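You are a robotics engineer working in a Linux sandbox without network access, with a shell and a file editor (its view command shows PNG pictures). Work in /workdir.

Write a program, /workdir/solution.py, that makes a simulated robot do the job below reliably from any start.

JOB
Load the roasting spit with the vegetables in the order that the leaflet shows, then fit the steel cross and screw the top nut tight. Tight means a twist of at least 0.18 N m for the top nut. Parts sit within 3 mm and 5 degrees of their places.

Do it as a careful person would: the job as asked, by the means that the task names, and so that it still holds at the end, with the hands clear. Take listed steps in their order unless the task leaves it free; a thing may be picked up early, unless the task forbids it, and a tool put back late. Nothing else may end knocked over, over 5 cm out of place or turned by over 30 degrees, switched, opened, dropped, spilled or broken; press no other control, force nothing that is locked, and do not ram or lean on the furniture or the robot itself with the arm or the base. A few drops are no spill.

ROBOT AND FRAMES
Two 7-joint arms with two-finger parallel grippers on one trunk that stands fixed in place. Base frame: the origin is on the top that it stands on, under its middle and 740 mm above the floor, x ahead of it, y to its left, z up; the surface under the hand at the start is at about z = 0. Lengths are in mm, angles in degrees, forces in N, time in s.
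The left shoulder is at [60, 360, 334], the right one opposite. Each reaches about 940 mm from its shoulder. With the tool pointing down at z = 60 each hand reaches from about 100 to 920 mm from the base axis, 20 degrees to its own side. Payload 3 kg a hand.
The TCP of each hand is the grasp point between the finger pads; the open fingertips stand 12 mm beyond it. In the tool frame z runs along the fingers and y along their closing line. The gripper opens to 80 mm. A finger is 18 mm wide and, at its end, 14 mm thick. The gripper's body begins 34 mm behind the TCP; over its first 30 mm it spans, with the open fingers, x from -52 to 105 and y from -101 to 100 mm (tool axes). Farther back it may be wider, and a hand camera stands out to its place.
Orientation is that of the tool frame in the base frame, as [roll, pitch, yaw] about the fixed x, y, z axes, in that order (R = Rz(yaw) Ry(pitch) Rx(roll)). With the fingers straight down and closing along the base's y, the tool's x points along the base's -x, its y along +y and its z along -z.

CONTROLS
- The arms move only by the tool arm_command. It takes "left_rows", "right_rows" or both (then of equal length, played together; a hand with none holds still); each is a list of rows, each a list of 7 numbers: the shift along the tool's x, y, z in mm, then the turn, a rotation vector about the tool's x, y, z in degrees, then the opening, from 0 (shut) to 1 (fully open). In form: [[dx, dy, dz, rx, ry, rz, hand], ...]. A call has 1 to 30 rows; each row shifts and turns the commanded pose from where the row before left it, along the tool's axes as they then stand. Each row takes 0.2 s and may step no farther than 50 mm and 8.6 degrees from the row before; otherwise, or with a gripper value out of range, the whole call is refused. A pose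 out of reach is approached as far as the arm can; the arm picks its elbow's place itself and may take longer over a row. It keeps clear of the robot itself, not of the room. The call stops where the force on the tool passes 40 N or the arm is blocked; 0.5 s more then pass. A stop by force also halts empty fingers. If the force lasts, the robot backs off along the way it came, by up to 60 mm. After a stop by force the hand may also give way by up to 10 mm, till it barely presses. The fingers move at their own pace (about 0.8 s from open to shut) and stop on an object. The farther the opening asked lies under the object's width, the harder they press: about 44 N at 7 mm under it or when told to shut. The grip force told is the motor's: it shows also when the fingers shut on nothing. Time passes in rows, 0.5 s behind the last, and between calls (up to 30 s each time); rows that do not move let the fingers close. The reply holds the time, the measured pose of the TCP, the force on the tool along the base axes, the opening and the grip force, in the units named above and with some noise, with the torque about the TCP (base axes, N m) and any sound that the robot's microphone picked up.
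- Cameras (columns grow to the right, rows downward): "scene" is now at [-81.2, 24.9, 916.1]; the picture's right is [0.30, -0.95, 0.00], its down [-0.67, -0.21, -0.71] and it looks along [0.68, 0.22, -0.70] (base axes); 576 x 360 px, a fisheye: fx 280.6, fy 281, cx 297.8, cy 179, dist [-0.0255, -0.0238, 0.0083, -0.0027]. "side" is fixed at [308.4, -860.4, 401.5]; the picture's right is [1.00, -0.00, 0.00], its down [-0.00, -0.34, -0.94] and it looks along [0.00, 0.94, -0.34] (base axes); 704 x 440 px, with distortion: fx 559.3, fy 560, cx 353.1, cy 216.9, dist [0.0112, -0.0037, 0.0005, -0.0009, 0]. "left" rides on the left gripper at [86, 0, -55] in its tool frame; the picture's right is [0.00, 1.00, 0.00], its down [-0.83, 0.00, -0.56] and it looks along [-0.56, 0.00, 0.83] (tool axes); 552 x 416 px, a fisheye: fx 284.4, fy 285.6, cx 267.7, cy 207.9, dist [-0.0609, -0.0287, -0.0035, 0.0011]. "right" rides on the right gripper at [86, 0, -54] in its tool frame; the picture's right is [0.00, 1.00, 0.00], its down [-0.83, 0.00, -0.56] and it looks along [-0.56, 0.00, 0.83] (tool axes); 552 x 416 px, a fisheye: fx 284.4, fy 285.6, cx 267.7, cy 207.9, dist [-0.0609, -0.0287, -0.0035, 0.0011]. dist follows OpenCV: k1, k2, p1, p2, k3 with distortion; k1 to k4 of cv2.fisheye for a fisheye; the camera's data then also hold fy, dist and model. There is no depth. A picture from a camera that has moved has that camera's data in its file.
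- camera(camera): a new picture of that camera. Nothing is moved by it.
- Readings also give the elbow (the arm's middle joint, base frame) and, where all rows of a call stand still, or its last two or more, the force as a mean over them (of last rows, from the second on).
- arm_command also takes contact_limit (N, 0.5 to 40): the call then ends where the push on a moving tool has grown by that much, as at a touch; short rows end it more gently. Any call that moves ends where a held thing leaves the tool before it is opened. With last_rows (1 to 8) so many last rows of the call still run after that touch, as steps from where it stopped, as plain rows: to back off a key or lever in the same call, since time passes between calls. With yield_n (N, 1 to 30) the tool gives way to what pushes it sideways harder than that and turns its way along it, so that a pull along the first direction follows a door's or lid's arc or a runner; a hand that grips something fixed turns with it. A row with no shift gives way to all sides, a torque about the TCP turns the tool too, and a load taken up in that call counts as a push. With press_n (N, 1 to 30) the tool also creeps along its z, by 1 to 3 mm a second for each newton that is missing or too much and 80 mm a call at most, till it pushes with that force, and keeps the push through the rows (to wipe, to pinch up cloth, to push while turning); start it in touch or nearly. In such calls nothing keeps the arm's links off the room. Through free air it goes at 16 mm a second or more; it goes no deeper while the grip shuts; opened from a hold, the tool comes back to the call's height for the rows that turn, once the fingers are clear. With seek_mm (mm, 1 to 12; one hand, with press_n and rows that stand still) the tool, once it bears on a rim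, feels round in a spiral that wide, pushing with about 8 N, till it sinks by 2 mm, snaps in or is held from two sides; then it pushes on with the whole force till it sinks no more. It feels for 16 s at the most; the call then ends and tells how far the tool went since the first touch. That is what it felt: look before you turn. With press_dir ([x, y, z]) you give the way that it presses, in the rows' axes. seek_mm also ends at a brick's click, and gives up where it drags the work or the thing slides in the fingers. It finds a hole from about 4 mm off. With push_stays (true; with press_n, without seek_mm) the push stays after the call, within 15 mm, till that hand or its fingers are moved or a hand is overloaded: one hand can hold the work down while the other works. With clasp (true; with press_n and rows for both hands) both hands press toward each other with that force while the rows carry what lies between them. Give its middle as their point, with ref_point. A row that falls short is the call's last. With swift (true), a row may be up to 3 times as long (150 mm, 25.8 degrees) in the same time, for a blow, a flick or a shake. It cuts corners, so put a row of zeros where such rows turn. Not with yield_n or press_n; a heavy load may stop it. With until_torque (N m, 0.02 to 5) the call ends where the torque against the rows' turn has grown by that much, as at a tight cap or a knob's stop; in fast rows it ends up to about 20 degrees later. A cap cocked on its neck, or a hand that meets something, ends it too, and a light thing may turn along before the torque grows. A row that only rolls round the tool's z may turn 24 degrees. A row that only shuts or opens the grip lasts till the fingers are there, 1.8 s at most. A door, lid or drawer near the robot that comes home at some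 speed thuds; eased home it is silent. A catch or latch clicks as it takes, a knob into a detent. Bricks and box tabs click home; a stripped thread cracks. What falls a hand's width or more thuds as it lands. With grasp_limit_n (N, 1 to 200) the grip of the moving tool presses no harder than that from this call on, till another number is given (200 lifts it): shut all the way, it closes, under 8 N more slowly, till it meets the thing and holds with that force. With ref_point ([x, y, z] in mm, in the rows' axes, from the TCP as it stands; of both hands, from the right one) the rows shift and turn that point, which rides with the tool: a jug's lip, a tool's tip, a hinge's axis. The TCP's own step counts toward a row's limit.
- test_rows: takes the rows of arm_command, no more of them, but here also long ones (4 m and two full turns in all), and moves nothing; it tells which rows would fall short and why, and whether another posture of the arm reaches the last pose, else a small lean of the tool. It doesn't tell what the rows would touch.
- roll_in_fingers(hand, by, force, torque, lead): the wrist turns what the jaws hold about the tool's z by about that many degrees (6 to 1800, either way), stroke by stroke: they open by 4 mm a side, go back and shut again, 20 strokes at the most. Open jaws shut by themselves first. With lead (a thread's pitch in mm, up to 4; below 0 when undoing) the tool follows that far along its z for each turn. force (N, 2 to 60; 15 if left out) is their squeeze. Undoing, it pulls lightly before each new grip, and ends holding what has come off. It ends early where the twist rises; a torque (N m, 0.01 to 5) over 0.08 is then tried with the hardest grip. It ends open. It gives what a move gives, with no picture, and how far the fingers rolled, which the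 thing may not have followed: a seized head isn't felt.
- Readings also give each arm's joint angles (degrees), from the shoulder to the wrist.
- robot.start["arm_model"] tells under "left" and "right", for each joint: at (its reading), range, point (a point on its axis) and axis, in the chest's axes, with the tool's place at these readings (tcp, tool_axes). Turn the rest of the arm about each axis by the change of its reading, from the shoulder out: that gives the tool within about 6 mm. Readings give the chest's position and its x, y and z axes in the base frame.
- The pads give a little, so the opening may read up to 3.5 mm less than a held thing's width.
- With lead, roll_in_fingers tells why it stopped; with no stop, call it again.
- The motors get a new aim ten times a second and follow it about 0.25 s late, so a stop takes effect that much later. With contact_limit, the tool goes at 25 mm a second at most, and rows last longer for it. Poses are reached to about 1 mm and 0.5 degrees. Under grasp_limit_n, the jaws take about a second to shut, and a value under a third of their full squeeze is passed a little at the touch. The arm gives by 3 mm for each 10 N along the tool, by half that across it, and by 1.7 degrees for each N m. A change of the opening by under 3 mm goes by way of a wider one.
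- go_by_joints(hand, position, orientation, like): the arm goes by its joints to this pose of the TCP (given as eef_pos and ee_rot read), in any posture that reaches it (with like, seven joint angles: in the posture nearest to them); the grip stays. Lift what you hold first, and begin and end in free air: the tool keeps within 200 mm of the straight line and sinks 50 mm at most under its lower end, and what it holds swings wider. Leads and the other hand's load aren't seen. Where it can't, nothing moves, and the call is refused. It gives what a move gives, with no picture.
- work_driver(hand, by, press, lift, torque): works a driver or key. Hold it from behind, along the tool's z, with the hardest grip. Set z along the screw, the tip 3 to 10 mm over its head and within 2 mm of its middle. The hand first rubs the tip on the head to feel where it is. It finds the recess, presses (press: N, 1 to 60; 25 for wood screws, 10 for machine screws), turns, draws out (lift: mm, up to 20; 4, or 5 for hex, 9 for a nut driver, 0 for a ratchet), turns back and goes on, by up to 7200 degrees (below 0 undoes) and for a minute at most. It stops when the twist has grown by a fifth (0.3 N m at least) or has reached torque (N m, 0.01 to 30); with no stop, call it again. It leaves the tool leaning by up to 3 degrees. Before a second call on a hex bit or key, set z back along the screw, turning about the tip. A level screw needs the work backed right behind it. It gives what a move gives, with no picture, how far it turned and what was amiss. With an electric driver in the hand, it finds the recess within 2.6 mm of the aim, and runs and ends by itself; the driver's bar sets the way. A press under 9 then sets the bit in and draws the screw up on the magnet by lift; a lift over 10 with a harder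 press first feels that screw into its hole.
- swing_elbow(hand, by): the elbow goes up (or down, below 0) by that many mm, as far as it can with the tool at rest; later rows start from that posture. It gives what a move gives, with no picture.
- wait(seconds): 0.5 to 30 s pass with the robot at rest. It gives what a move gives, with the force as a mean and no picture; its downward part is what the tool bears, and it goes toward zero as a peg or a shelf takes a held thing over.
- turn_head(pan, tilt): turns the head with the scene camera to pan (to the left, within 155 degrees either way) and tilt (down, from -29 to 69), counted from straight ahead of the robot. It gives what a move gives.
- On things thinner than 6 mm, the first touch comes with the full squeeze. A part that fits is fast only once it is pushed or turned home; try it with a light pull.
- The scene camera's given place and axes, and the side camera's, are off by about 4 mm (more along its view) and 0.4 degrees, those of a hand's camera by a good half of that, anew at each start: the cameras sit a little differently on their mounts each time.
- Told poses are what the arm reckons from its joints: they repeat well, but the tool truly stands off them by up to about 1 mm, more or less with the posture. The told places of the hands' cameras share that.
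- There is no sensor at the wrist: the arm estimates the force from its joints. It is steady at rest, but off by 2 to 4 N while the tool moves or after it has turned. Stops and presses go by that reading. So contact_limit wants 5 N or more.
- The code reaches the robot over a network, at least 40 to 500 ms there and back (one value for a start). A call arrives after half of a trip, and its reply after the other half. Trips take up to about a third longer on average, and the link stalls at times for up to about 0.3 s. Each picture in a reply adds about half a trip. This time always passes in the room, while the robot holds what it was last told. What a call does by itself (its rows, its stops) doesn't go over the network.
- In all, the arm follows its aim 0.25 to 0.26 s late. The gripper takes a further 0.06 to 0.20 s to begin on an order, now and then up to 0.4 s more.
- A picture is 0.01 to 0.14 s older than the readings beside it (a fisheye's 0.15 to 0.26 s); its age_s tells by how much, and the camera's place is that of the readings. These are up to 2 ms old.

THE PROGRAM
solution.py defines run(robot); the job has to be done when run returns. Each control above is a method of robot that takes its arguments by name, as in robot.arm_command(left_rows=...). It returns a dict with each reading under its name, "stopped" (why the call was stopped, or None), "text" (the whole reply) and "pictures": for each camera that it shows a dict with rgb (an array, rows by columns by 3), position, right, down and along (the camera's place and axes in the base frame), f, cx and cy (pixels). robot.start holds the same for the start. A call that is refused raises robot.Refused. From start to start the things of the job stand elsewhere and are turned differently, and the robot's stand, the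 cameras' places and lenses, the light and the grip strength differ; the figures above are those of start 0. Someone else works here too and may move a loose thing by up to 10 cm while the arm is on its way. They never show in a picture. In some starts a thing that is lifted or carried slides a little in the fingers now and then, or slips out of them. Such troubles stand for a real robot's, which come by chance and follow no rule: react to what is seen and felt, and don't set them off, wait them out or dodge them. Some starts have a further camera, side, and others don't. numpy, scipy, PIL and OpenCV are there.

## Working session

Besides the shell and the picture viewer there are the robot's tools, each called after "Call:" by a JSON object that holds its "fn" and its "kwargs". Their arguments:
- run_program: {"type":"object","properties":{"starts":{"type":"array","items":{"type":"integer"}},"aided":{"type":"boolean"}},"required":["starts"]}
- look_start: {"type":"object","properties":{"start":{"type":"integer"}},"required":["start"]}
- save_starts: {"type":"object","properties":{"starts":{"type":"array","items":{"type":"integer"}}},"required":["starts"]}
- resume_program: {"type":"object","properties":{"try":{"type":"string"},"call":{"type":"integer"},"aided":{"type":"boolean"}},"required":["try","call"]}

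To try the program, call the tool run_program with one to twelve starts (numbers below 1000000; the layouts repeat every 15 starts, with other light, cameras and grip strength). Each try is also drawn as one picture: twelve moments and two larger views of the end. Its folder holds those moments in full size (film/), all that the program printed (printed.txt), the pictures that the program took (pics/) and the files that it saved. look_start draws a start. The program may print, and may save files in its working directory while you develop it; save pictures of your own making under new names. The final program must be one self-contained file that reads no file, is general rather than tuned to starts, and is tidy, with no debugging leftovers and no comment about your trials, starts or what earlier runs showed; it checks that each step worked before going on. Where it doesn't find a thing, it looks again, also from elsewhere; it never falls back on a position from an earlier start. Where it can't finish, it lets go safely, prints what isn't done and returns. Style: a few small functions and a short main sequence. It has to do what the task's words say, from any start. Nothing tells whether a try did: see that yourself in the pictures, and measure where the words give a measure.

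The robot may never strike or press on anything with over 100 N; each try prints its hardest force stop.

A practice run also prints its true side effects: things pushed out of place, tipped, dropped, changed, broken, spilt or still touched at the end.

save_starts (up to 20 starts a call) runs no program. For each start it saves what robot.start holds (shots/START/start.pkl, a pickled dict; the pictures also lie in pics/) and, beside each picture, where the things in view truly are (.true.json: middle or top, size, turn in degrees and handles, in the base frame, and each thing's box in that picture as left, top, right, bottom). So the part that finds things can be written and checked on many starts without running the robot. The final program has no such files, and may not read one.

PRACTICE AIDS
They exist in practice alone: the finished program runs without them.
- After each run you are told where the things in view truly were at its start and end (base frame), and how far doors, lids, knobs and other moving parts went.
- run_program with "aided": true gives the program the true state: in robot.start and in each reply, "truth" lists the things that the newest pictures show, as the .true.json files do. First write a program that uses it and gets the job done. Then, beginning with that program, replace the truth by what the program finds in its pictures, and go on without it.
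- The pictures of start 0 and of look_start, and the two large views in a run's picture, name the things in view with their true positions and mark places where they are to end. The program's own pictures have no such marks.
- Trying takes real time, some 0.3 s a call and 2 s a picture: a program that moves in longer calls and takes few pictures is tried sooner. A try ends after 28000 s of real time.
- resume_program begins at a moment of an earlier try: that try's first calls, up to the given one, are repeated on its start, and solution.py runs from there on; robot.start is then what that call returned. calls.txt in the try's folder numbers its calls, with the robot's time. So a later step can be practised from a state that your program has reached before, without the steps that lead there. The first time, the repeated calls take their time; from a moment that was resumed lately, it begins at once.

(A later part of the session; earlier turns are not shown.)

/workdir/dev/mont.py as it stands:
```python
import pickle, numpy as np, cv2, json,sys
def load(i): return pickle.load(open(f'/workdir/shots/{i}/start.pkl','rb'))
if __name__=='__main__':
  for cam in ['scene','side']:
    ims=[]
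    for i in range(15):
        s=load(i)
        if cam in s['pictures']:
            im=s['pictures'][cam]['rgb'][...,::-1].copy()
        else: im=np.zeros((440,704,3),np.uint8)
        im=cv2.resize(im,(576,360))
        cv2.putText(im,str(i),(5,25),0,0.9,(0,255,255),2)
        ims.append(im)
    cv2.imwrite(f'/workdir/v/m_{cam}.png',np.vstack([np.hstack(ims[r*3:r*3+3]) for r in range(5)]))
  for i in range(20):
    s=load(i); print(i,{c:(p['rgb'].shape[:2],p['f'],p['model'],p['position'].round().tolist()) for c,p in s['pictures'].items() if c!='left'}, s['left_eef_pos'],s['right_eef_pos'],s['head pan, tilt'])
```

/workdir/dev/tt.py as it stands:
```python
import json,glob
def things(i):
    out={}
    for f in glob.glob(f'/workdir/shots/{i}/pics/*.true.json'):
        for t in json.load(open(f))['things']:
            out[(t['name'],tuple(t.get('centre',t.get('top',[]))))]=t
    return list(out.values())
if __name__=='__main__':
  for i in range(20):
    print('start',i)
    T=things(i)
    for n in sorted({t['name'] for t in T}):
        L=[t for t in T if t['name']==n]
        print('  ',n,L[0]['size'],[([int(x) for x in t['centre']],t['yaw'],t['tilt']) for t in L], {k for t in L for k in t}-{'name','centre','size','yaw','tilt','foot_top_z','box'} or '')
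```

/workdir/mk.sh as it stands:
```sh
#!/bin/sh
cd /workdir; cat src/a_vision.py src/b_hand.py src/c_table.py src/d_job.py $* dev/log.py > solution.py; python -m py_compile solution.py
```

```bash
cd /workdir; cat src/b_hand.py src/c_table.py
```

```text
# ---------------------------------------------------------------- moving

class Setback(Exception):
    """A step did not work and is to be tried again."""


class Stuck(Exception):
    """The job cannot go on."""


class Hand:
    """One arm. It keeps count of its commanded pose, since rows are steps from that pose."""

    DOWN = np.diag([-1.0, 1, -1])
    CAMERA = np.array([-85.7, 0, 55])

    def __init__(self, robot, side):
        self.robot, self.side, self.reply = robot, side, robot.start
        self.shoulder = np.add(robot.start['chest position'], robot.start['arm_model'][side]['point'][0])
        self.pose = self.measured()
        self.opening = self.reading('gripper_width')
        self.camera_error = pose()
        self.pan = None     # the pan's pose as this arm reckons it
        self.load = None    # the thing in the fingers
        self.held = None    # its pose in the hand's frame
        self.grasp = None   # the pose at which the hand took it

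    def reading(self, name):
        return self.reply[f'{self.side}_{name}']

    def measured(self):
        tool = Rotation.from_euler('xyz', self.reading('ee_rot'), degrees=True).as_matrix()
        return self.unwound(pose_of(self.reading('eef_pos'), tool @ self.DOWN))

    def bearing(self, p):
        return np.angle(complex(*(p[:2] - self.shoulder[:2])), deg=True)

    def unwound(self, p):
        """The same pose with its yaw nearest to the middle of the wrist's range."""
        middle = self.bearing(p) + 45
        return pose(*p[:3], middle + (p[YAW] - middle + 180) % 360 - 180, *p[4:])

    def reaches(self, p):
        """Whether the arm can come down on this pose with its elbow up, and that not far out to the left."""
        up, outward = axes(p)[:, 2], np.r_[polar(1, self.bearing(p)), 0]
        across = outward - up * (up @ outward)
        wrist = p[:3] + 207 * up - 88 * across / np.linalg.norm(across) - self.shoulder
        if np.hypot(*wrist[:2]) < 222 or np.linalg.norm(wrist) > 690 or not -85 < p[YAW] - self.bearing(p) < 165:
            return False
        lifted = complex(np.hypot(*wrist[:2]), wrist[Z] + max(self.safe_height() - p[Z], 0))
        elbow = 327 * np.cos(np.angle(lifted) + np.arccos(min((abs(lifted) ** 2 + 327 ** 2 - 393 ** 2) / (654 * abs(lifted)), 1)))
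        return self.shoulder[Y] + elbow * wrist[Y] / lifted.real < max(450, p[Y])

    def room(self, p, points, opening):
        """The distance of each point from the hand at this pose."""
        gap = opening / 2
        boxes = np.array([[(-9, gap, -12), (9, gap + 14, 34)], [(-11, gap, 10), (11, gap + 28, 34)],      # fingers
                          [(-20, 0, 34), (20, 101, 100)], [(-31, 0, 43), (31, 101, 100)],                 # body
                          [(-115, 0, 50), (52, 20, 95)], [(-50, 0, 100), (50, 50, 260)]])                 # camera, wrist
        local = axes(p).T @ (points - p[:3]).T
        local[Y] = abs(local[Y])
        return ((local - np.clip(local, boxes[:, 0, :, None], boxes[:, 1, :, None])) ** 2).sum(axis=1).min(axis=0) ** 0.5

    def path(self, way, step, turn):
        """Poses from the present one through those of the way, on arcs round the shoulder."""
        path = [self.pose]
        for goal in way:
            start = path[-1]
            here, there = (complex(*(p[:2] - self.shoulder[:2])) for p in (start, goal))
            length = np.hypot(abs(np.log(there / here)) * max(abs(here), abs(there)), goal[Z] - start[Z])
            count = int(max(length / step, np.linalg.norm((goal - start)[3:]) / turn)) + 1
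            for share in np.arange(1, count + 1) / count:
                spot = complex(*self.shoulder[:2]) + here * (there / here) ** share
                path.append(np.r_[spot.real, spot.imag, (start + (goal - start) * share)[2:]])
        return path

    def rows(self, path):
        tools = axes(np.array(path)) @ self.DOWN
        rows = [[*(before.T @ shift[:3]), *Rotation.from_matrix(before.T @ after).as_rotvec(degrees=True), min(self.opening / 80, 1)]
                for shift, before, after in zip(np.diff(path, axis=0), tools, tools[1:])]
        return {f'{self.side}_rows': np.array(rows).tolist()}

    def can_go(self, *way):
        return 'fall short' not in self.robot.test_rows(**self.rows(self.path(way, 150, 45)))['text']

    def first_in_reach(self, poses):
        return next((p for p in itertools.islice(poses, 8) if self.can_go(*self.route(p))), None)

    def take_reply(self, reply):
        """Bring the counted pose toward the measured one; tells whether the call ran to its end."""
        self.reply = reply
        arrived = not reply['stopped'] and 'out of reach' not in reply['text']
        error = self.measured() - self.pose
        self.pose = self.pose + error * np.where(arrived & (abs(error) < [2, 2, 2, 1, 1, 1]), 0.2, 1)
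        if self.load:
            self.load.pose = joined(self.pose, self.held)
            if not self.feels(self.load.shape):
                self.load = None
                raise Setback('it slipped out of the fingers')
        return arrived

    def try_move(self, *way, step=45, **options):
        way += way[-1:]
        while way:
            path = self.path(way, step, 7.5)
            path, way = path[:31], path[31:]
            reply = self.robot.arm_command(**self.rows(path), **options)
            self.pose = path[-1]
            if not self.take_reply(reply):
                return False
        return True

    def move(self, *way, **options):
        if not self.try_move(*way, **options):
            raise Setback(f'the {self.side} arm stopped short')

    def feel_way(self, goal, slack):
        """Go gently toward the goal till something is in the way; tells whether the hand got within slack of it."""
        while True:
            start = self.pose
            if self.try_move(goal, step=4, contact_limit=9) or np.linalg.norm((goal - self.pose)[:3]) < slack:
                return True
            if np.linalg.norm((start - self.pose)[:3]) < 3:
                return False

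    def press(self, force, **options):
        self.try_move(self.pose, press_n=force, press_dir=(-axes(self.pose)[2] @ self.DOWN).tolist(), **options)

    def safe_height(self):
        return SAFE + (max(np.linalg.norm(self.held[:3]) + self.load.shape.height / 2 - 30, 0) if self.load else 0)

    def route(self, goal):
        """Up, across and down."""
        return [raised(p, max(self.safe_height() - p[Z], 0)) for p in (self.pose, goal)] + [goal]

    def travel(self, goal):
        for stage in self.path(self.route(goal), 300, 360):
            if abs(stage - self.pose).max() > 1:
                self.move(stage)
                self.right_elbow()

    def right_elbow(self):
        """Undo the sideways drift of the elbow that rows bring about."""
        angles = self.reading('joint angles')
        if abs(angles[2]) > 12 and self.pose[Z] > self.safe_height() - 5:
            like = [(angles[0] + angles[2] + 180) % 360 - 180, angles[1] * np.cos(np.radians(angles[2])), 0, *angles[3:]]
            with contextlib.suppress(self.robot.Refused):
                self.take_reply(self.robot.go_by_joints(
                    hand=self.side, position=self.reading('eef_pos'), orientation=self.reading('ee_rot'), like=like))

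    def back_off(self):
        if not self.load and not self.opening:
            self.grip(self.reading('gripper_width') + PLAY)
        self.travel(self.route(self.pose)[0])

    def park(self):
        self.travel(pose(self.shoulder[X] + 340, self.shoulder[Y], 750, 0, 20))

    def grip(self, opening):
        self.opening = opening
        self.take_reply(self.robot.arm_command(**self.rows([self.pose] * 2)))

    def feels(self, shape):
        return 0.85 * shape.width - 2 < self.reading('gripper_width') < shape.width + 3

    def take(self, thing, grasp):
        self.move(hover(grasp), hover(grasp, 40))
        if not self.feel_way(grasp, 7):
            raise Setback('something is in the way of the fingers')
        self.grip(0)
        if not self.feels(thing.shape):
            raise Setback('the fingers missed it')
        self.load, self.held, self.grasp = thing, squared(joined(inverse(self.measured()), thing.pose), thing.shape), grasp
        thing.lost = True
        note('load', self.held)
        if thing.shape in RODS and not tipped(thing.pose):    # plumb, it comes off the rack without binding
            foot = joined(thing.pose, pose(0, 0, -thing.shape.height / 2))
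            self.move(self.unwound(joined(pose(*foot[:4]), joined(inverse(foot), grasp))))

    def let_go(self):
        self.load = None
        if not self.opening:
            self.grip(self.reading('gripper_width') + PLAY)
        self.move(hover(self.pose), step=25)

    def set_down(self, goal):
        self.travel(raised(goal, 60))
        if not self.feel_way(goal, 8):
            raise Setback('something is in the way where it was to be set down')
        self.load.lost = False
        self.let_go()

    def lower(self, goal, seek):
        """Lower the load to the goal, feeling for the hole where it bears on a rim."""
        for _ in range(3):
            if self.feel_way(goal, 18 if self.load.shape in RODS + VEGETABLES else 3):
                return
            self.press(8, seek_mm=seek)
            goal = pose(*self.pose[:2], min(goal[Z], self.pose[Z]), *goal[3:])
        raise Setback('it does not go home')

    def tighten(self):
        self.press(6)
        self.load, self.opening = None, NUT.width + PLAY
        for _ in range(5):
            self.take_reply(self.robot.roll_in_fingers(hand=self.side, by=1080, force=20, torque=0.3, lead=1.25))
            if 'rose to the torque' in self.reply['text']:
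                return
        raise Stuck('the nut does not get tight')

    def load_has_slid(self, picture):
        """Whether the load shows clearly better elsewhere in the fingers than where it was; takes note of that."""
        to_hand, slides = inverse(self.measured()), around(pose(), (X, 8, 1), (Z, 14, 1), (TILT, 25, 1))
        picture = picture.moved(placed([picture.position], to_hand)[0], axes(to_hand) @ picture.axes)
        poses = np.c_[placed([self.held[:3]], slides)[:, 0], (self.held + slides)[:, 3:]]
        scores = picture.match(self.load.shape, poses)
        slid = scores.max() > scores[(abs(slides) < pose(3, 1, 3, 1, 5, 1)).all(axis=1)].max() + 0.1
        note('held', self.load.shape.name, self.held, slides[scores.argmax()], scores.max(), slid)
        if slid:
            self.held = poses[scores.argmax()]
        return slid

    def look(self):
        picture = Picture(self.robot.camera(camera=self.side)['pictures'][self.side])
        return picture.moved(placed([self.CAMERA], self.measured())[0], picture.axes).corrected(self.camera_error)

    def view(self, spot, yaw, tilt, aside=0, above=0):
        """The pose from which the camera has a spot of the table in the clear part of its picture."""
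        p = pose(0, 0, self.safe_height() + above, yaw, tilt)
        camera = placed([self.CAMERA], p)[0]
        p[:2] = spot[:2] - camera[:2] - polar(camera[Z] * np.tan(np.radians(tilt + 21)), yaw) + polar(aside, yaw + 90)
        return self.unwound(p)


def hover(p, by=60):
    return p + pose(*axes(p)[:, 2] * by)


def holds(shape):
    """The poses that a thing can have in the hand's frame when it is taken."""
    hands = [pose(0, 0, shape.pinch, 0, tilt) for tilt in (-80, -64, -54, -46, -40, -32, -24, -12, 0, 20, 30, 40, 60, 80)]
    hands += [pose(0, 0, along, 0, tilt) for along in (28, 0) for tilt in (-80, -64, 60, 80) if shape in RODS]
    hands += [pose(0, 0, 0, 0, 0, 90)] if shape in VEGETABLES else []
    return [inverse(hover(p, 5)) for p in hands]


def squared(p, shape):
    """The pose of a thing in the hand once the fingers have centred it."""
    up = axes(p)[:, 2]
    if abs(up[Y]) > 0.7:
        return pose(p[X], 0, p[Z], 0, 0, 90)
    tilted = pose(p[X], 0, p[Z], 0, np.degrees(np.arctan(-up[X] / up[Z])))
    return joined(tilted, pose(0, 0, 0, (joined(inverse(tilted), p)[YAW] + 45) % 90 - 45 if shape.period else 0))


# ---------------------------------------------------------------- what is on the table

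STOCK = {BOARD: 1, RACK: 1, SLEEVE: 1, SKEWER: 4, POTATO: 4, CARROT: 4, ONION: 4, CROSS: 1, NUT: 1}
NOWHERE = pose(-9999)
RACK_SLOTS = {SLEEVE: ([82], 34), SKEWER: ([-85, -45, -5, 35], 6)}     # places along the rack, height of the foot


@dataclass(eq=False)
class Thing:
    shape: Shape
    pose: np.ndarray
    lost: bool = False      # not seen at that pose any more
    pictures: list = None   # the last close pictures of it

    def points(self):
        return placed(np.concatenate(self.shape.pieces)[1::4], self.pose)

    def pinpoint(self, pictures):
        """Fix the pose with close pictures from two or more sides."""
        shape, p, free = self.shape, self.pose, (X, Y, Z, YAW, ROLL)
        if shape in RODS and tipped(p):
            guesses = [(alongside(pose(*p[:2], 27, p[YAW], 0, 90), (X, 24, 2), (Z, 24, 3), (YAW, 12, 2), (ROLL, 21, 3)), free)]
            for _ in range(3):
                guesses = [(alongside(line, (X, 3, 1), (Y, 16, 4), (Z, 6, 2), (YAW, 2, 1), (ROLL, 6, 1.5)), free)
                           for guess in guesses for line, _ in fits(pictures, shape, *guess)[:1]]
        elif shape in RODS:
            guesses = [(around(p, (X, 4, 1), (Y, 4, 1), (TILT, 3, 0.7), (ROLL, 3, 0.7)), (X, Y, TILT, ROLL))]
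        elif shape in VEGETABLES:
            guesses = [(around(pose(*p[:4]), (X, 6, 1), (Y, 6, 1), (Z, 10, 2)), (X, Y, Z))]
            for ball, _ in fits(pictures, shape, around(pose(*p[:4], 0, 90), (X, 8, 2), (Y, 8, 2), (Z, 9, 3), (YAW, 90, 30)), free):
                guesses.append((around(pose(*ball[:4], 0, 55), (X, 2, 1.5), (Y, 2, 1.5), (Z, 2, 2), (YAW, 180, 6), (ROLL, 35, 5)), free))
        else:
            guesses = [(around(p, (X, 6, 1), (Y, 6, 1), (Z, 10, 2)), range(6 if shape is CROSS else 3))]
        found = find(pictures, shape, *guesses)
        self.pose, self.lost = (found[0], False) if found else (p, True)


def mouth(shape):
    """The height at which the foot of a part meets the spit."""
    return SOCKET_TOP if shape is SKEWER else SKEWER_TOP if shape in VEGETABLES else POST_TOP


class Table:
    """The pan, the parts fitted to it (in the pan's frame) and the loose things, as last seen."""

    def __init__(self, shoulders):
        self.pan, self.fitted = None, []
        self.loose = [Thing(shape, NOWHERE, lost=True) for shape, count in STOCK.items() for _ in range(count)]
        self.trunk = [rod(45, 0, 400)] + [rod(85, 0, 400, at=shoulder[:2]) for shoulder in shoulders]
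        self.tried = []     # hand poses already used for the present part

    def all(self, *shapes, lost=(False, True)):
        return [thing for thing in self.loose if thing.shape in shapes and thing.lost in lost]

    def known(self, *shapes):
        return self.all(*shapes, lost=[False])

    def missing(self, shape):
        return self.all(shape, lost=[True])

    def spit(self):
        """The shape of the pan with what shows of its load from above."""
        tops = {tuple(socket): [ring] for socket, ring in zip(SOCKETS, PAN.pieces[1:])}
        for part in self.fitted:
            if part.shape in VEGETABLES:
                tops[tuple(part.pose[:2])] = [placed(piece, part.pose) for piece in part.shape.pieces[:2]]
        return replace(PAN, pieces=sum(tops.values(), PAN.pieces[:1] + [POST] * (not self.fitted)))

    def level(self, points):
        """The height of the surface under each point."""
        level = np.where(apart(points, self.pan) < PAN.width / 2, PAN_FLOOR, 0.0)
        for thing in self.all(BOARD, RACK):
            inside = abs(placed(points[:, :3], inverse(thing.pose))) < thing.shape.pieces[0].max(axis=0)
            level[inside[:, X] & inside[:, Y]] = thing.shape.height
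        return level

    def standing(self, shape, centre, reach):
        """The poses round the centre in which a thing may stand, and the coordinates that one picture tells."""
        step = reach / (45 if shape in (BOARD, RACK) else 75)
        poses = around(pose(*centre[:2]), (X, reach, step), (Y, reach, step), (YAW, shape.period / 2, 4))
        poses[:, Z] = self.level(poses) + shape.height / 2 if shape not in (BOARD, RACK) else shape.height / 2
        return poses, (X, Y, YAW, TILT, ROLL) if shape is CROSS else (X, Y, YAW)

    def racked(self, shape, centre, reach):
        slots, foot = RACK_SLOTS[shape]
        feet = [joined(rack.pose, pose(x, 0, foot - RACK.height / 2)) for rack in self.all(RACK) for x in np.outer(slots, (1, -1)).flat]
        poses = np.reshape([around(p, (Y, 2, 1), (X, 2, 1), (TILT, 2, 1), (ROLL, 2, 1)) for p in feet if apart(p, centre) < reach + 100], (-1, 6))
        return np.c_[placed([[0, 0, shape.height / 2]], poses)[:, 0], poses[:, 3:]] if len(poses) else poses, (TILT, ROLL)

    def lying(self, shape, centre, reach):
        across, along, turn = (2, 12, 2.5) if shape in RODS else (3, 3, 15)
        poses = alongside(pose(*centre[:2], 0, 0, 0, 90), (X, reach, across), (Y, reach, along), (YAW, 90, turn))
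        poses = poses[apart(poses, centre) < reach]
        poses[:, Z] = self.level(poses) + shape.width / 2
        return poses, (X, Y, YAW)

    def find_pan(self, picture):
        """Find the pan and the leaflet behind it in a picture of the whole table."""
        for self.pan in find([picture], replace(PAN, least=0.6), (around(pose(300, 100), (X, 210, 5), (Y, 500, 5), (YAW, 45, 5)), (X, Y, YAW))):
            behind = around(pose(610, self.pan[Y] + 40, 127, 0, 55), (X, 60, 5), (Y, 150, 5), (YAW, 8, 2), (TILT, 8, 2))
            self.loose += [Thing(LEAFLET, p) for p in find([picture], LEAFLET, (behind, (X, Y, YAW, TILT)))]
        return self.pan is not None

    def update(self, picture, centre, reach, first=False):
        """Find anew the things round the centre, and those that are missing."""
        astray = [thing.shape for thing in self.loose if thing.lost and not first or tipped(thing.pose)]
        for thing in self.loose:
            thing.lost |= apart(thing.pose, centre) + thing.shape.radius < reach and picture.shows(thing.points())
        for shape in filter(self.missing, STOCK):
            rests = [self.racked if shape in RODS else self.standing]
            if shape in astray:
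                rests += [self.lying] * (shape in RODS + VEGETABLES) + [self.standing] * (shape is SLEEVE)
            guesses = [self.likely(picture, shape, *rest(shape, centre, reach)) for rest in rests]
            found = find([picture], shape, *guesses, most=len(self.missing(shape)))
            missing = self.missing(shape)
            for p, thing in zip(*linear_sum_assignment(np.reshape([apart(p, t.pose) ** 0.5 for p in found for t in missing], (-1, len(missing))))):
                missing[thing].pose, missing[thing].lost = found[p], False

    def likely(self, picture, shape, poses, free):
        """Leave out the poses that are taken or that do not show the shape's colour."""
        taken = [thing.pose for thing in self.known(shape, SLEEVE, CROSS)] + [joined(self.pan, pose(*at)) for at in SOCKETS + [(0, 0)]]
        poses = poses[picture.coloured(shape, poses[:, :3]) > 0.3]
        return poses[np.min([apart(poses, p) for p in taken], axis=0) > 25], free

    def obstacles(self, but=None):
        """Clouds of points to keep clear of. The last is a wall, as near to the left of the board as it may be."""
        spit = PAN.pieces + [POST] + [part.points() for part in self.fitted]
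        pegs = [placed(rod(4, 17, 49, at=(x, 0))[::10], rack.pose) for rack in self.all(RACK) for x in (-82, 82)]
        left = max([self.pan[Y] + 480] + [t.points()[:, Y].max() + (95 if t.shape is BOARD else 40) for t in self.loose])
        wall = np.array([[x, left, z] for x in range(0, 700, 30) for z in range(0, 600, 30)])
        return [placed(points, self.pan) for points in spit] + [t.points() for t in self.loose if t is not but and t.pose[Z] < 150] + pegs + self.trunk + [wall]

    def has_room(self, hand, p):
        return hand.room(p, np.concatenate(self.obstacles()), 80).min() > 3

    def hand_poses(self, hand, thing, held):
        """The poses at which a hand has room to hold a thing in this way, the best first."""
        clouds, options = self.obstacles(but=thing), []
        points, starts = np.concatenate(clouds), np.cumsum([0] + [len(cloud) for cloud in clouds[:-1]])
        for spin, flip in itertools.product(range(0, 360, thing.shape.period or 15), (0, 180)):
            p = hand.unwound(joined(joined(thing.pose, pose(0, 0, 0, spin, 0, flip)), inverse(held)))
            if abs(p[ROLL]) < 17 and (-53 < p[TILT] < 29 or p[Z] > 100 and -70 < p[TILT] < 55) and hand.reaches(p):
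                floor = self.level(p[None])[0]
                p[Z] = max(p[Z], floor + abs(axes(p)[2]) @ [9, thing.shape.width / 2 + 14, 12] - 3)     # the fingertips may just touch down
                room = np.minimum(*(hand.room(q, points, thing.shape.width + PLAY) for q in (p, hover(p))))
                room[points[:, Z] < floor + 1] = np.inf
                crowding = np.exp(-np.minimum.reduceat(room, starts) / 8).sum() + sum(np.linalg.norm(p - q) < 40 for q in self.tried)
                if room.min() > 3:
                    options.append((crowding + abs(p[YAW] - hand.bearing(p) - 20) / 400 + abs(p[ROLL]) / 15, p))
        return [p for _, p in sorted(options, key=lambda option: option[0])]

    def adjusted(self, hand, thing, held, grasp):
        """A planned grasp, brought up to date with what was last seen."""
        grasps = [p for p in self.hand_poses(hand, thing, held) if np.linalg.norm(p - grasp) < 30]
        if thing.lost or not grasps:
            raise Setback('things are not where they were seen before')
        return min(grasps, key=lambda p: np.linalg.norm(p - grasp))

    def seatings(self, hand, part, held):
        """The poses at which a hand can let go of a part on the spit, with the spike short of its palm."""
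        seat = joined(self.pan, part.pose)
        short = max(mouth(part.shape) - 29 - joined(seat, inverse(held))[Z], 10 if part.shape is NUT else 0.5)
        if part.shape is NUT and abs(held[TILT]) > 6:
            return []
        return self.hand_poses(hand, Thing(part.shape, raised(seat, short)), held)

    def free_spots(self, hand, thing):
        """Poses like that of the thing on level spots that have room for it, the nearest first."""
        spots = around(pose(*self.pan[:2], 0, *thing.pose[3:]), (X, 200, 20), (Y, 600, 20))
        spots = spots[(spots[:, X] > 180) & (apart(spots, hand.shoulder) > 240) & (apart(spots, hand.shoulder) < 720)]
        points, body = np.concatenate(self.obstacles()), thing.points() - thing.pose[:3]
        others = KDTree(points[(points[:, Z] > BOARD.height) | (self.level(points) != BOARD.height), :2])
        for spot in sorted(spots, key=lambda p: apart(p, thing.pose)):
            levels = self.level(body + spot[:3])
            if np.ptp(levels) == 0 and levels[0] <= BOARD.height and others.query(body[:, :2] + spot[:2])[0].min() > 15:
                yield raised(spot, levels[0] - body[:, Z].min())
```

```bash
cd /workdir; cat src/d_job.py; cat dev/log.py; cat dev/fake.py
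```

```text
# ---------------------------------------------------------------- looking round

class Scout:
    """Finds the pan and the loose things with the cameras. One hand works at a time; the other is parked."""

    SPOTS = (20, 300), (20, -240), (0, 0), (-130, 130), (-130, -130), (150, 150), (150, -150), (0, 440), (0, -440)

    def __init__(self, robot):
        self.robot = robot
        self.hands = Hand(robot, 'left'), Hand(robot, 'right')
        self.hand = self.hands[0]
        self.table = Table([hand.shoulder for hand in self.hands])
        self.turns = itertools.cycle((0, 45, -45, 90, 20, -70))

    def use(self, hand):
        if hand is not self.hand:
            self.hand.park()
        if hand.pan is not None and apart(hand.pan, self.table.pan) < 4:
            self.table.pan = hand.pan
        self.hand = hand
        return hand

    def effort(self, hand, p):
        return abs(apart(p, hand.shoulder) - 450) + 100 * (hand is not self.hand)

    def get_bearings(self):
        for hand in self.hands:
            hand.park()
        self.spot_pan()
        for hand, spot in zip(self.hands, self.SPOTS):
            self.use(hand)
            self.measure_pan(calibrate=True)
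            self.survey([hand], self.table.pan + pose(*spot), 0, first=True)

    def look_from(self, views):
        """A picture from the first of the views that the arm reaches, or None."""
        hand = self.hand
        for view in views:
            if hand.reaches(view) and self.table.has_room(hand, view) and hand.can_go(*hand.route(view)):
                hand.travel(view)
                return hand.look()
        return None

    def spot_pan(self):
        """Find the pan and the leaflet behind it roughly, with the head's camera."""
        for pan, tilt in (10, 66), (40, 58), (-20, 58):
            self.robot.turn_head(pan=pan, tilt=tilt)
            self.robot.wait(seconds=0.5)
            if self.table.find_pan(Picture(self.robot.camera(camera='scene')['pictures']['scene'])):
                return
        raise Stuck('the pan is not to be seen')

    def measure_pan(self, calibrate=False):
        """Fit the pan to pictures from several sides and, to calibrate, the mount of the hand's camera too."""
        hand, table, spit = self.hand, self.table, self.table.spit()
        for _ in range(3):
            pictures = [self.look_from(hand.view(table.pan, hand.bearing(table.pan) + yaw, t, aside, above) for t in (tilt, -35, 20))
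                        for yaw, tilt, aside, above in ((0, -15, 0, 150), (-65, 0, 50, 0), (60, 0, -50, 0), (140, 0, 0, 0))]
            pictures = [picture for picture in pictures if picture]
            for pan in pictures and find(pictures[:1], spit, (around(table.pan, (X, 120, 4), (Y, 120, 4), (YAW, 45, 4)), (X, Y, YAW))):
                free = (X, Y, YAW, *range(6, 12 if calibrate else 6))
                fit, quality = refine(pictures, spit, np.r_[pan, pose()], free, (9, 6) * calibrate + (4, 2.5, 1.5, 1.5))
                note('pan', fit, quality, len(pictures))
                if quality > (0.65 if calibrate else PAN.least):
                    table.pan = hand.pan = fit[:6]
                    hand.camera_error = hand.camera_error + fit[6:]
                    return
        raise Setback('the pan cannot be measured')

    def pan_has_moved(self, picture):
        seen, quality = refine([picture], self.table.spit(), self.table.pan, (X, Y))
        note('pan check', seen - self.table.pan, quality)
        moved = quality < PAN.least or apart(seen, self.table.pan) > 1.2
        if moved:
            self.measure_pan()
        return moved

    def survey(self, hands, centre, turn, first=False):
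        """Look down on a part of the table with the first of the hands that can."""
        for hand in map(self.use, hands):
            picture = self.look_from(hand.view(centre, yaw, tilt, above=110) for yaw in (turn, hand.bearing(centre)) for tilt in (-20, 0, -35, 20))
            if picture:
                self.table.update(picture, centre, 260, first)
                return

    def search(self, shape, everywhere):
        """Look for the missing things of a kind where they were last and, if asked, all round the pan."""
        spots = [thing.pose for thing in self.table.missing(shape) if thing.pose[Z] > 0]
        for centre in spots + [self.table.pan + pose(*spot) for spot in self.SPOTS if everywhere]:
            if self.table.missing(shape):
                self.survey(sorted(self.hands, key=lambda hand: self.effort(hand, centre)), centre, next(self.turns))

    def look_aside(self, thing, grasp):
        """Find an upright thing and its neighbours anew, from beside the planned grasp."""
        hand = self.hand
        views = [hand.view(thing.pose, grasp[YAW] - turn, grasp[TILT], aside) for turn, aside in ((20, 80), (-20, -80), (50, 0), (-50, 0), (0, 0))]
        thing.pictures = [self.look_from(views + [hand.route(hover(grasp))[1]]) or hand.look()]
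        self.table.update(thing.pictures[0], thing.pose, 130)

    def look_all_round(self, thing):
        """Make out how a thing lies that has tipped over."""
        hand = self.use(min(self.hands, key=lambda hand: self.effort(hand, thing.pose)))
        slants = (0, 15, 0), (60, 0, -140), (-60, 0, 140), (90, -25, -140), (-90, -25, 140), (180, -50, 0)
        pictures = [self.look_from(hand.view(thing.pose, hand.bearing(thing.pose) + side - turn, tilt, aside, above)
                                   for above in (-80, 0) for turn, tilt, aside in slants) for side in (-90, 0, 90, 180)]
        thing.pictures = [picture for picture in pictures if picture] or [hand.look()]
        thing.pinpoint(thing.pictures)
        note('inspected', thing.pose, thing.lost, len(thing.pictures))

    def is_seated(self, part):
        hand, seat = self.hand, joined(self.table.pan, part.pose)
        for turn in 0, 70, -70:
            picture = self.look_from(hand.view(seat, hand.pose[YAW] + turn, tilt) for tilt in (0, -20, -35))
            if picture:
                seen, quality = refine([picture], part.shape, seat, (X, Y, YAW), (6, 4, 2.5, 1.5))
                note('seated', part.shape.name, seen - seat, quality, picture.filled(part.shape, seen))
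                if quality > 0.3 and picture.filled(part.shape, seen):
                    return True
        return False


# ---------------------------------------------------------------- the job

def leaflet():
    """The parts in the leaflet's order, each at its place in the pan's frame."""
    def part(shape, at, foot):
        return Thing(shape, pose(*at, foot + shape.height / 2))

    parts = [part(SLEEVE, (0, 0), PAN_FLOOR)] + [part(SKEWER, socket, PAN_FLOOR) for socket in SOCKETS]
    for layer in range(3):
        for socket, stack in zip(SOCKETS, [(ONION, CARROT, POTATO), (POTATO, CARROT, ONION)] * 2):
            parts.append(part(stack[layer], socket, SOCKET_TOP + sum(shape.height for shape in stack[:layer])))
    sleeve_top = PAN_FLOOR + SLEEVE.height
    return parts + [part(CROSS, (0, 0), sleeve_top), part(NUT, (0, 0), sleeve_top + CROSS.height)]


class Cook(Scout):
    """Fits the parts one by one. A part that cannot be fitted the way it was taken is first set down elsewhere."""

    def fit(self, part):
        table, thing, misses = self.table, None, 0
        table.tried = []
        for _ in range(30):
            try:
                self.hand.back_off()
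                if self.hand.load:
                    thing, misses = self.hand.load, misses + 1
                    self.deliver(part, misses - 1)
                elif thing and apart(thing.pose, joined(table.pan, part.pose)) < 30 and self.is_seated(part):
                    table.loose.remove(thing)
                    table.fitted.append(part)
                    return
                else:
                    thing, misses = None, 0
                    self.pick(*self.choose(part))
            except Setback as setback:
                print(f'{part.shape.name}: {setback}')
        raise Stuck(f'the {part.shape.name} could not be fitted')

    def ways(self, part):
        """The pairs of hand and hold with which a part can be fitted, and the other pairs."""
        ways = [], []
        for hand, held in itertools.product(self.hands, holds(part.shape)):
            ways[not self.table.seatings(hand, part, held)].append((hand, held))
        return ways

    def grasps(self, ways, things):
        """Grasps of the things in these ways, the easiest first."""
        def effort(option):
            (hand, held), thing = option
            return 20 * abs(held[TILT:]).sum() + self.effort(hand, thing.pose)

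        for (hand, held), thing in sorted(itertools.product(ways, things), key=effort):
            yield from ((hand, thing, held, grasp) for grasp in self.table.hand_poses(hand, thing, held)[:3])

    def candidates(self, shape):
        """Groups of things of a kind: the upright ones, then each tipped one, then what a wider search brings."""
        for everywhere in False, True, True, True:
            self.search(shape, everywhere)
            yield [thing for thing in self.table.known(shape) if not tipped(thing.pose)]
            for thing in self.table.known(shape):
                if tipped(thing.pose):
                    self.look_all_round(thing)
                    yield [] if thing.lost else [thing]

    def choose(self, part):
        for things in filter(None, self.candidates(part.shape)):
            for ways in self.ways(part):
                for hand, thing, held, grasp in self.grasps(ways, things):
                    if self.use(hand).can_go(*hand.route(hover(grasp)), grasp):
                        return thing, held, grasp
        raise Stuck(f'no {part.shape.name} is {"within reach" if self.table.known(part.shape) else "to be seen"}')

    def pick(self, thing, held, grasp):
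        """Close in on a thing with pictures from aside and one from just above it, and take it."""
        hand, table = self.hand, self.table
        note('PICK', thing.shape.name, hand.side, thing.pose, grasp, held)
        table.tried.append(grasp)
        hand.opening = thing.shape.width + PLAY
        if not tipped(thing.pose):
            self.look_aside(thing, grasp)
            grasp = table.adjusted(hand, thing, held, grasp)
        hand.travel(hover(grasp))
        thing.pinpoint([hand.look()] + thing.pictures)
        note('pinpoint', thing.pose, thing.lost)
        hand.take(thing, table.adjusted(hand, thing, held, grasp))

    def deliver(self, part, misses):
        """Fit the held part, or set it down where it can be taken in a better way."""
        hand = self.hand
        seat = hand.first_in_reach(self.table.seatings(hand, part, hand.held))
        rest = hand.first_in_reach(self.rests(part)) if seat is None or misses > 3 else None
        if seat is not None and rest is None:
            self.insert(part, seat, misses)
        else:
            note('SET DOWN', rest)
            self.table.tried.append(hand.grasp if rest is None else rest)
            hand.set_down(self.table.tried[-1])

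    def rests(self, part):
        """Poses at which the hand can set its load down, upright or lying, so that it can be taken again and fitted."""
        hand, shape, ways = self.hand, part.shape, self.ways(part)[0]
        lean = np.clip(-hand.held[TILT], -50, 26) + hand.held[TILT]
        upright = [(hand.pose[YAW] + turn, lean) for turn in (0, 120, 240) if shape not in RODS and abs(lean) + abs(hand.held[ROLL]) < 17]
        for angles in upright + [(yaw, 90) for yaw in (0, 90, 45, 135) if shape in RODS + VEGETABLES]:
            for spot in itertools.islice(self.table.free_spots(hand, Thing(shape, pose(*hand.pose[:3], *angles))), 0, 240, 3):
                rest = Thing(shape, spot)
                yield from (p for p in self.table.hand_poses(hand, rest, hand.held)[:1] if any(self.grasps(ways, [rest])))

    def insert(self, part, goal, misses):
        hand = self.hand
        note('INSERT', part.shape.name, hand.side, goal, hand.held)
        foot = joined(joined(goal, hand.held), pose(0, 0, -part.shape.height / 2))
        hand.travel(raised(goal, mouth(part.shape) + 23 - foot[Z]))
        picture = hand.look()
        if part.shape not in RODS and hand.load_has_slid(picture) or self.pan_has_moved(picture):
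            return
        self.table.tried.append(goal)
        hand.lower(goal, seek=min(4 + 2 * misses, 10))
        if part.shape is NUT:
            hand.tighten()
        hand.let_go()

    def clear_hands(self):
        hand = self.hand
        with contextlib.suppress(Setback, self.robot.Refused):
            if hand.load:
                hand.set_down(hand.grasp)
        with contextlib.suppress(Setback, self.robot.Refused):
            if hand.load:
                hand.let_go()
            hand.park()


def run(robot):
    cook, parts = Cook(robot), leaflet()
    try:
        cook.get_bearings()
        for part in parts:
            cook.fit(part)
        print('Done: the spit is loaded and its nut is tight.')
    except (Setback, Stuck, robot.Refused) as trouble:
        print(f'Stopped: {trouble}. Not fitted:', ', '.join(part.shape.name for part in parts[len(cook.table.fitted):]))
    cook.clear_hands()


# ---- development log
import pickle as _pk, time as _tm
np.set_printoptions(precision=1, suppress=True, linewidth=200)
_out=[]
_print=print
def note(*a):
    if not _out: _out.append(open('log.txt','w'))
    _print(*a,file=_out[0],flush=True)
def print(*a): _print(*a); note('PRINT',*a)
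class _Robot:
    def __init__(s,r): s.r=r; s.start=r.start; s.Refused=r.Refused; s.n=0; s.log=[]; s.t=_tm.time(); s.truth={}
    def __getattr__(s,name):
        def call(**kw):
            r=getattr(s.r,name)(**kw); s.n+=1
            s.log.append((s.n,name,kw,{k:v for k,v in r.items() if k!='pictures'}))
            h=kw.get('hand') or ('left' if 'left_rows' in kw else 'right')
            ex=[l for l in r['text'].split('\n') if not any(w in l.split(':')[0] for w in('clock','eef_pos','ee_rot','_force','mean force','_moment','_width','joint angles','_elbow','chest','head pan','allow a turn'))]
            o={k:v for k,v in kw.items() if 'rows' not in k}
            if h+'_eef_pos' in r: note('   #%d %.0fs/%.0f %s %s'%(s.n,r['clock'],_tm.time()-s.t,name[:4],h[0]),o or '',r[h+'_eef_pos'],r[h+'_ee_rot'],'F',r[h+'_force'],'Mz',r[h+'_moment'][2],'w',r[h+'_gripper_width'],r[h+'_grasp_force'],'q',[round(q) for q in r[h+'_joint angles']],*ex)
            else: note('   #%d %s'%(s.n,name),o or h,*(ex if name!='camera' else []))
            return r
        return call
_look=Hand.look
def _logged_look(self):
    p=_look(self); self.robot.log.append((self.robot.n,'look',self.side,dict(position=p.position,axes=p.axes,hand=self.measured(),error=self.camera_error,width=self.reading('gripper_width')))); return p
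Hand.look=_logged_look
_run=run
def run(robot):
    r=_Robot(robot)
    try: _run(r)
    finally: _pk.dump(r.log,open('log.pkl','wb'))
import sys,os,time; sys.path.insert(0,'/workdir/dev'); os.makedirs('/tmp/fk/%d'%os.getpid(),exist_ok=True); os.chdir('/tmp/fk/%d'%os.getpid())
from mont import load as load_start
from tt import things
exec(compile(open('/workdir/solution.py').read(),'/workdir/solution.py','exec'))
EX={0:((424,-297,80),(250,-200,10),(233,-335)),1:((398,-317,83),(204,-228,33),(239,-348)),11:((425,-259,93),(202,-217,12),(292,-404)),13:((424,-297,76),(212,-208,-24),(320,-338)),14:((402,-306,93),(261,-260,9),(160,-260)),2:((419,-268,80),(167,-229,2),(264,-321)),3:((398,-254,99),(194,-211,-25),(221,-337)),4:((425,-176,89),(183,-227,25),(241,-338)),5:((434,-299,93),(293,-205,-1),(364,-325)),6:((411,-273,76),(141,-92,4),(205,-296)),7:((430,20,93),(249,47,-8),(252,-73)),8:((411,28,74),(225,71,-21),(196,-72)),9:((401,-86,86),(210,-35,26),(172,-145))}
COL=dict(pan=(30,40,70),board=(70,150,70),rack=(170,110,50),sleeve=(30,28,26),skewer=(130,130,130),potato=(190,150,60),carrot=(230,120,20),onion=(110,20,60),cross=(150,150,150),nut=(30,30,30))
class Fake:
    class Refused(Exception): pass
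    def __init__(s,i):
        s.start=load_start(i); T=things(i); s.st={k:v for k,v in s.start.items() if k.startswith(('left','right'))}; s.clock=0
        g=lambda n:[np.array(t['centre']) for t in T if n in t['name']]
        pan=[t for t in T if 'pan' in t['name']][0]; s.pan=pose(*pan['centre'][:2],0,pan['yaw']+90)
        on=np.array(sorted(g('onion'),key=lambda p:p[1])); d=(on[-1]-on[0]); yaw=np.degrees(np.arctan2(d[1],d[0])); back=np.r_[polar(74,yaw+90),0]
        s.T=[Thing(BOARD,pose(*(on.mean(0)+back)[:2],4,yaw))]
        for k,sh in enumerate((ONION,CARROT,POTATO)):
            for o in on:
                p=o+k*back; c=[x for x in g(sh.name) if apart(x,p)<30]; s.T.append(Thing(sh,pose(*(c[0] if c else p)[:2],8+sh.height/2)))
        r,c,n=EX.get(i,EX[0]); r=pose(r[0],r[1],17,r[2]+180)
        s.T+=[Thing(RACK,r),Thing(CROSS,pose(*c[:2],9.5,c[2])),Thing(NUT,pose(*n,10)),Thing(SLEEVE,joined(r,pose(82,0,84.5)))]+[Thing(SKEWER,joined(r,pose(x,0,64,0,1,1))) for x in(-85,-45,-5,35)]
        s.held={}; s.lifts=0; s.hook=lambda s,h:None
    def tool(s,h): return Rotation.from_euler('xyz',s.st[h+'_ee_rot'],degrees=True).as_matrix()
    def hp(s,h): return pose_of(s.st[h+'_eef_pos'],s.tool(h)@Hand.DOWN)
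    def rep(s,text='',stopped=None): return dict(s.st,text=text,stopped=stopped,clock=s.clock)
    def turn_head(s,**k): return s.rep()
    wait=go_by_joints=turn_head
    def test_rows(s,**k):
        assert all(len(v)<=30 for v in k.values()); return dict(text='')
    def roll_in_fingers(s,hand,**k):
        t,_=s.held.pop(hand); t.pose[Z]=176; s.st[hand+'_gripper_width']=41; return s.rep('stopped: the twist at the wrist rose to the torque asked for')
    def arm_command(s,**k):
        h='left' if 'left_rows' in k else 'right'; rows=np.array(k[h+'_rows']); assert len(rows)<=30
        for r in rows:
            assert np.linalg.norm(r[:3])<=50 and np.linalg.norm(r[3:6])<=8.6 and 0<=r[6]<=1
            R=s.tool(h); s.st[h+'_eef_pos']=(s.st[h+'_eef_pos']+R@r[:3]).round(2).tolist(); s.st[h+'_ee_rot']=(Rotation.from_matrix(R)*Rotation.from_rotvec(r[3:6],degrees=True)).as_euler('xyz',degrees=True).round(2).tolist(); s.clock+=.2
            p=s.hp(h)
            if r[6]==0 and h not in s.held and s.st[h+'_gripper_width']>0:
                for t in s.T:
                    l=joined(inverse(t.pose),p)
                    if t.shape not in(BOARD,RACK) and np.hypot(*l[:2])<12 and abs(l[Z])<t.shape.height/2+5: s.held[h]=(t,joined(inverse(p),t.pose)); s.lifts+=1
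            if h in s.held and r[6]>0:
                t=s.held.pop(h)[0]
                if apart(t.pose,s.pan)<90: t.pose[Z]=t.shape.height/2+(12 if t.shape in RACK_SLOTS else max([38.2]+[o.pose[Z]+o.shape.height/2 for o in s.T if o is not t and o.shape is not SKEWER and apart(o.pose,t.pose)<5]))
                elif abs(axes(t.pose)[2,2])>.9: t.pose=pose(*t.pose[:4])
            s.st[h+'_gripper_width']=s.held[h][0].shape.width-1 if h in s.held else r[6]*80
            if h in s.held:
                s.held[h][0].pose=joined(p,s.held[h][1])
                if s.hook(s,h): s.st[h+'_gripper_width']=0; return s.rep(stopped='the thing left the tool')
        s.clock+=.5; return s.rep()
    def camera(s,camera):
        d=dict(s.start['pictures'][camera])
        if camera=='scene': A=axes(pose(0,0,0,10,24))@np.array([[0,-1,0],[-1,0,0],[0,0,-1.]]); d['position']=np.array([-20,0,900.])
        else:
            A=s.tool(camera)@np.array([[0,1,0],[-.83,0,-.56],[-.56,0,.83]]).T; d['position']=placed([Hand.CAMERA],s.hp(camera))[0]
        d['right'],d['down'],d['along']=A.T; pic=Picture(d); im=np.full(d['rgb'].shape,215,np.uint8); polys=[]
        for t in s.T+[Thing(replace(PAN,pieces=PAN.pieces+[POST]),s.pan)]:
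            for j,pc in enumerate(pic.facing(t.shape,t.pose)[0]):
                w=placed(pc,t.pose); px=pic.project(w); c=np.array(COL[t.shape.name])*(1 if j==0 else 1.3 if j%2 else .6)
                if t.shape.name=='pan' and j: c=(170,170,170)
                polys.append(((t.pose[Z]+t.shape.height/2 if t.shape in VEGETABLES else w[:,2].max())+j*.01,cv2.convexHull(np.int32(np.c_[px.real,px.imag]*16*3+16)),c))
        im=im.repeat(3,0).repeat(3,1)
        for _,p,c in sorted(polys,key=lambda x:x[0]): cv2.fillConvexPoly(im,p,[float(x) for x in c],8,4)
        d['rgb']=np.uint8(np.clip(cv2.resize(im,None,fx=1/3,fy=1/3,interpolation=cv2.INTER_AREA)+np.random.randn(*d['rgb'].shape)*3,0,255)); return dict(pictures={camera:d},text='')
def slipper(when):
    rng=np.random.default_rng(int(os.environ.get('SEED',0)))
    def hook(s,h):
        t=s.held[h][0]
        if s.lifts in when and t.pose[Z]>(130 if t.shape in RODS else 60):
            s.held.pop(h); p=pose(*(t.pose[:2]+(np.array([-110,0]) if t.shape in RODS else polar(25,rng.uniform(0,360)))),t.shape.width/2+(0 if t.shape in RODS else 8),rng.uniform(-30,30) if t.shape in RODS else rng.uniform(0,360),0,52 if t.shape is ONION and rng.random()<.5 else 90)
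            t.pose=p; _print('   drop',t.shape.name,p); return True
    return hook
if __name__=='__main__':
    for i in map(int,sys.argv[1:]):
        f=Fake(i); t=time.time(); _out.clear()
        if os.environ.get('SLIP'): f.hook=slipper(eval(os.environ['SLIP']+','))
        try: run(f)
        finally: os.rename('log.txt',f'../log{i}.txt')
        _print('layout',i,'clock %.0f'%f.clock,'lifts',f.lifts,'cpu %.0f'%(time.time()-t))
```

```bash
cd /workdir; ./mk.sh; export OMP_NUM_THREADS=1; (timeout 550 python dev/fake.py 0 7 > /tmp/f1.txt 2>&1 &) ; SLIP=6,8,12 timeout 550 python dev/fake.py 1 2>&1 | tail -30; sleep 5; cat /tmp/f1.txt | tail -20
```

```text
carrot: things are not where they were seen before
carrot: things are not where they were seen before
carrot: things are not where they were seen before
carrot: things are not where they were seen before
carrot: things are not where they were seen before
carrot: things are not where they were seen before
carrot: things are not where they were seen before
carrot: things are not where they were seen before
carrot: things are not where they were seen before
carrot: things are not where they were seen before
carrot: things are not where they were seen before
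carrot: things are not where they were seen before
carrot: things are not where they were seen before
carrot: things are not where they were seen before
carrot: things are not where they were seen before
carrot: things are not where they were seen before
carrot: things are not where they were seen before
carrot: things are not where they were seen before
carrot: things are not where they were seen before
carrot: things are not where they were seen before
carrot: things are not where they were seen before
carrot: things are not where they were seen before
carrot: things are not where they were seen before
carrot: things are not where they were seen before
carrot: things are not where they were seen before
carrot: things are not where they were seen before
carrot: things are not where they were seen before
carrot: things are not where they were seen before
Stopped: the carrot could not be fitted. Not fitted: carrot, potato, onion, potato, onion, cross, nut
layout 1 clock 1265 lifts 15 cpu 280
```

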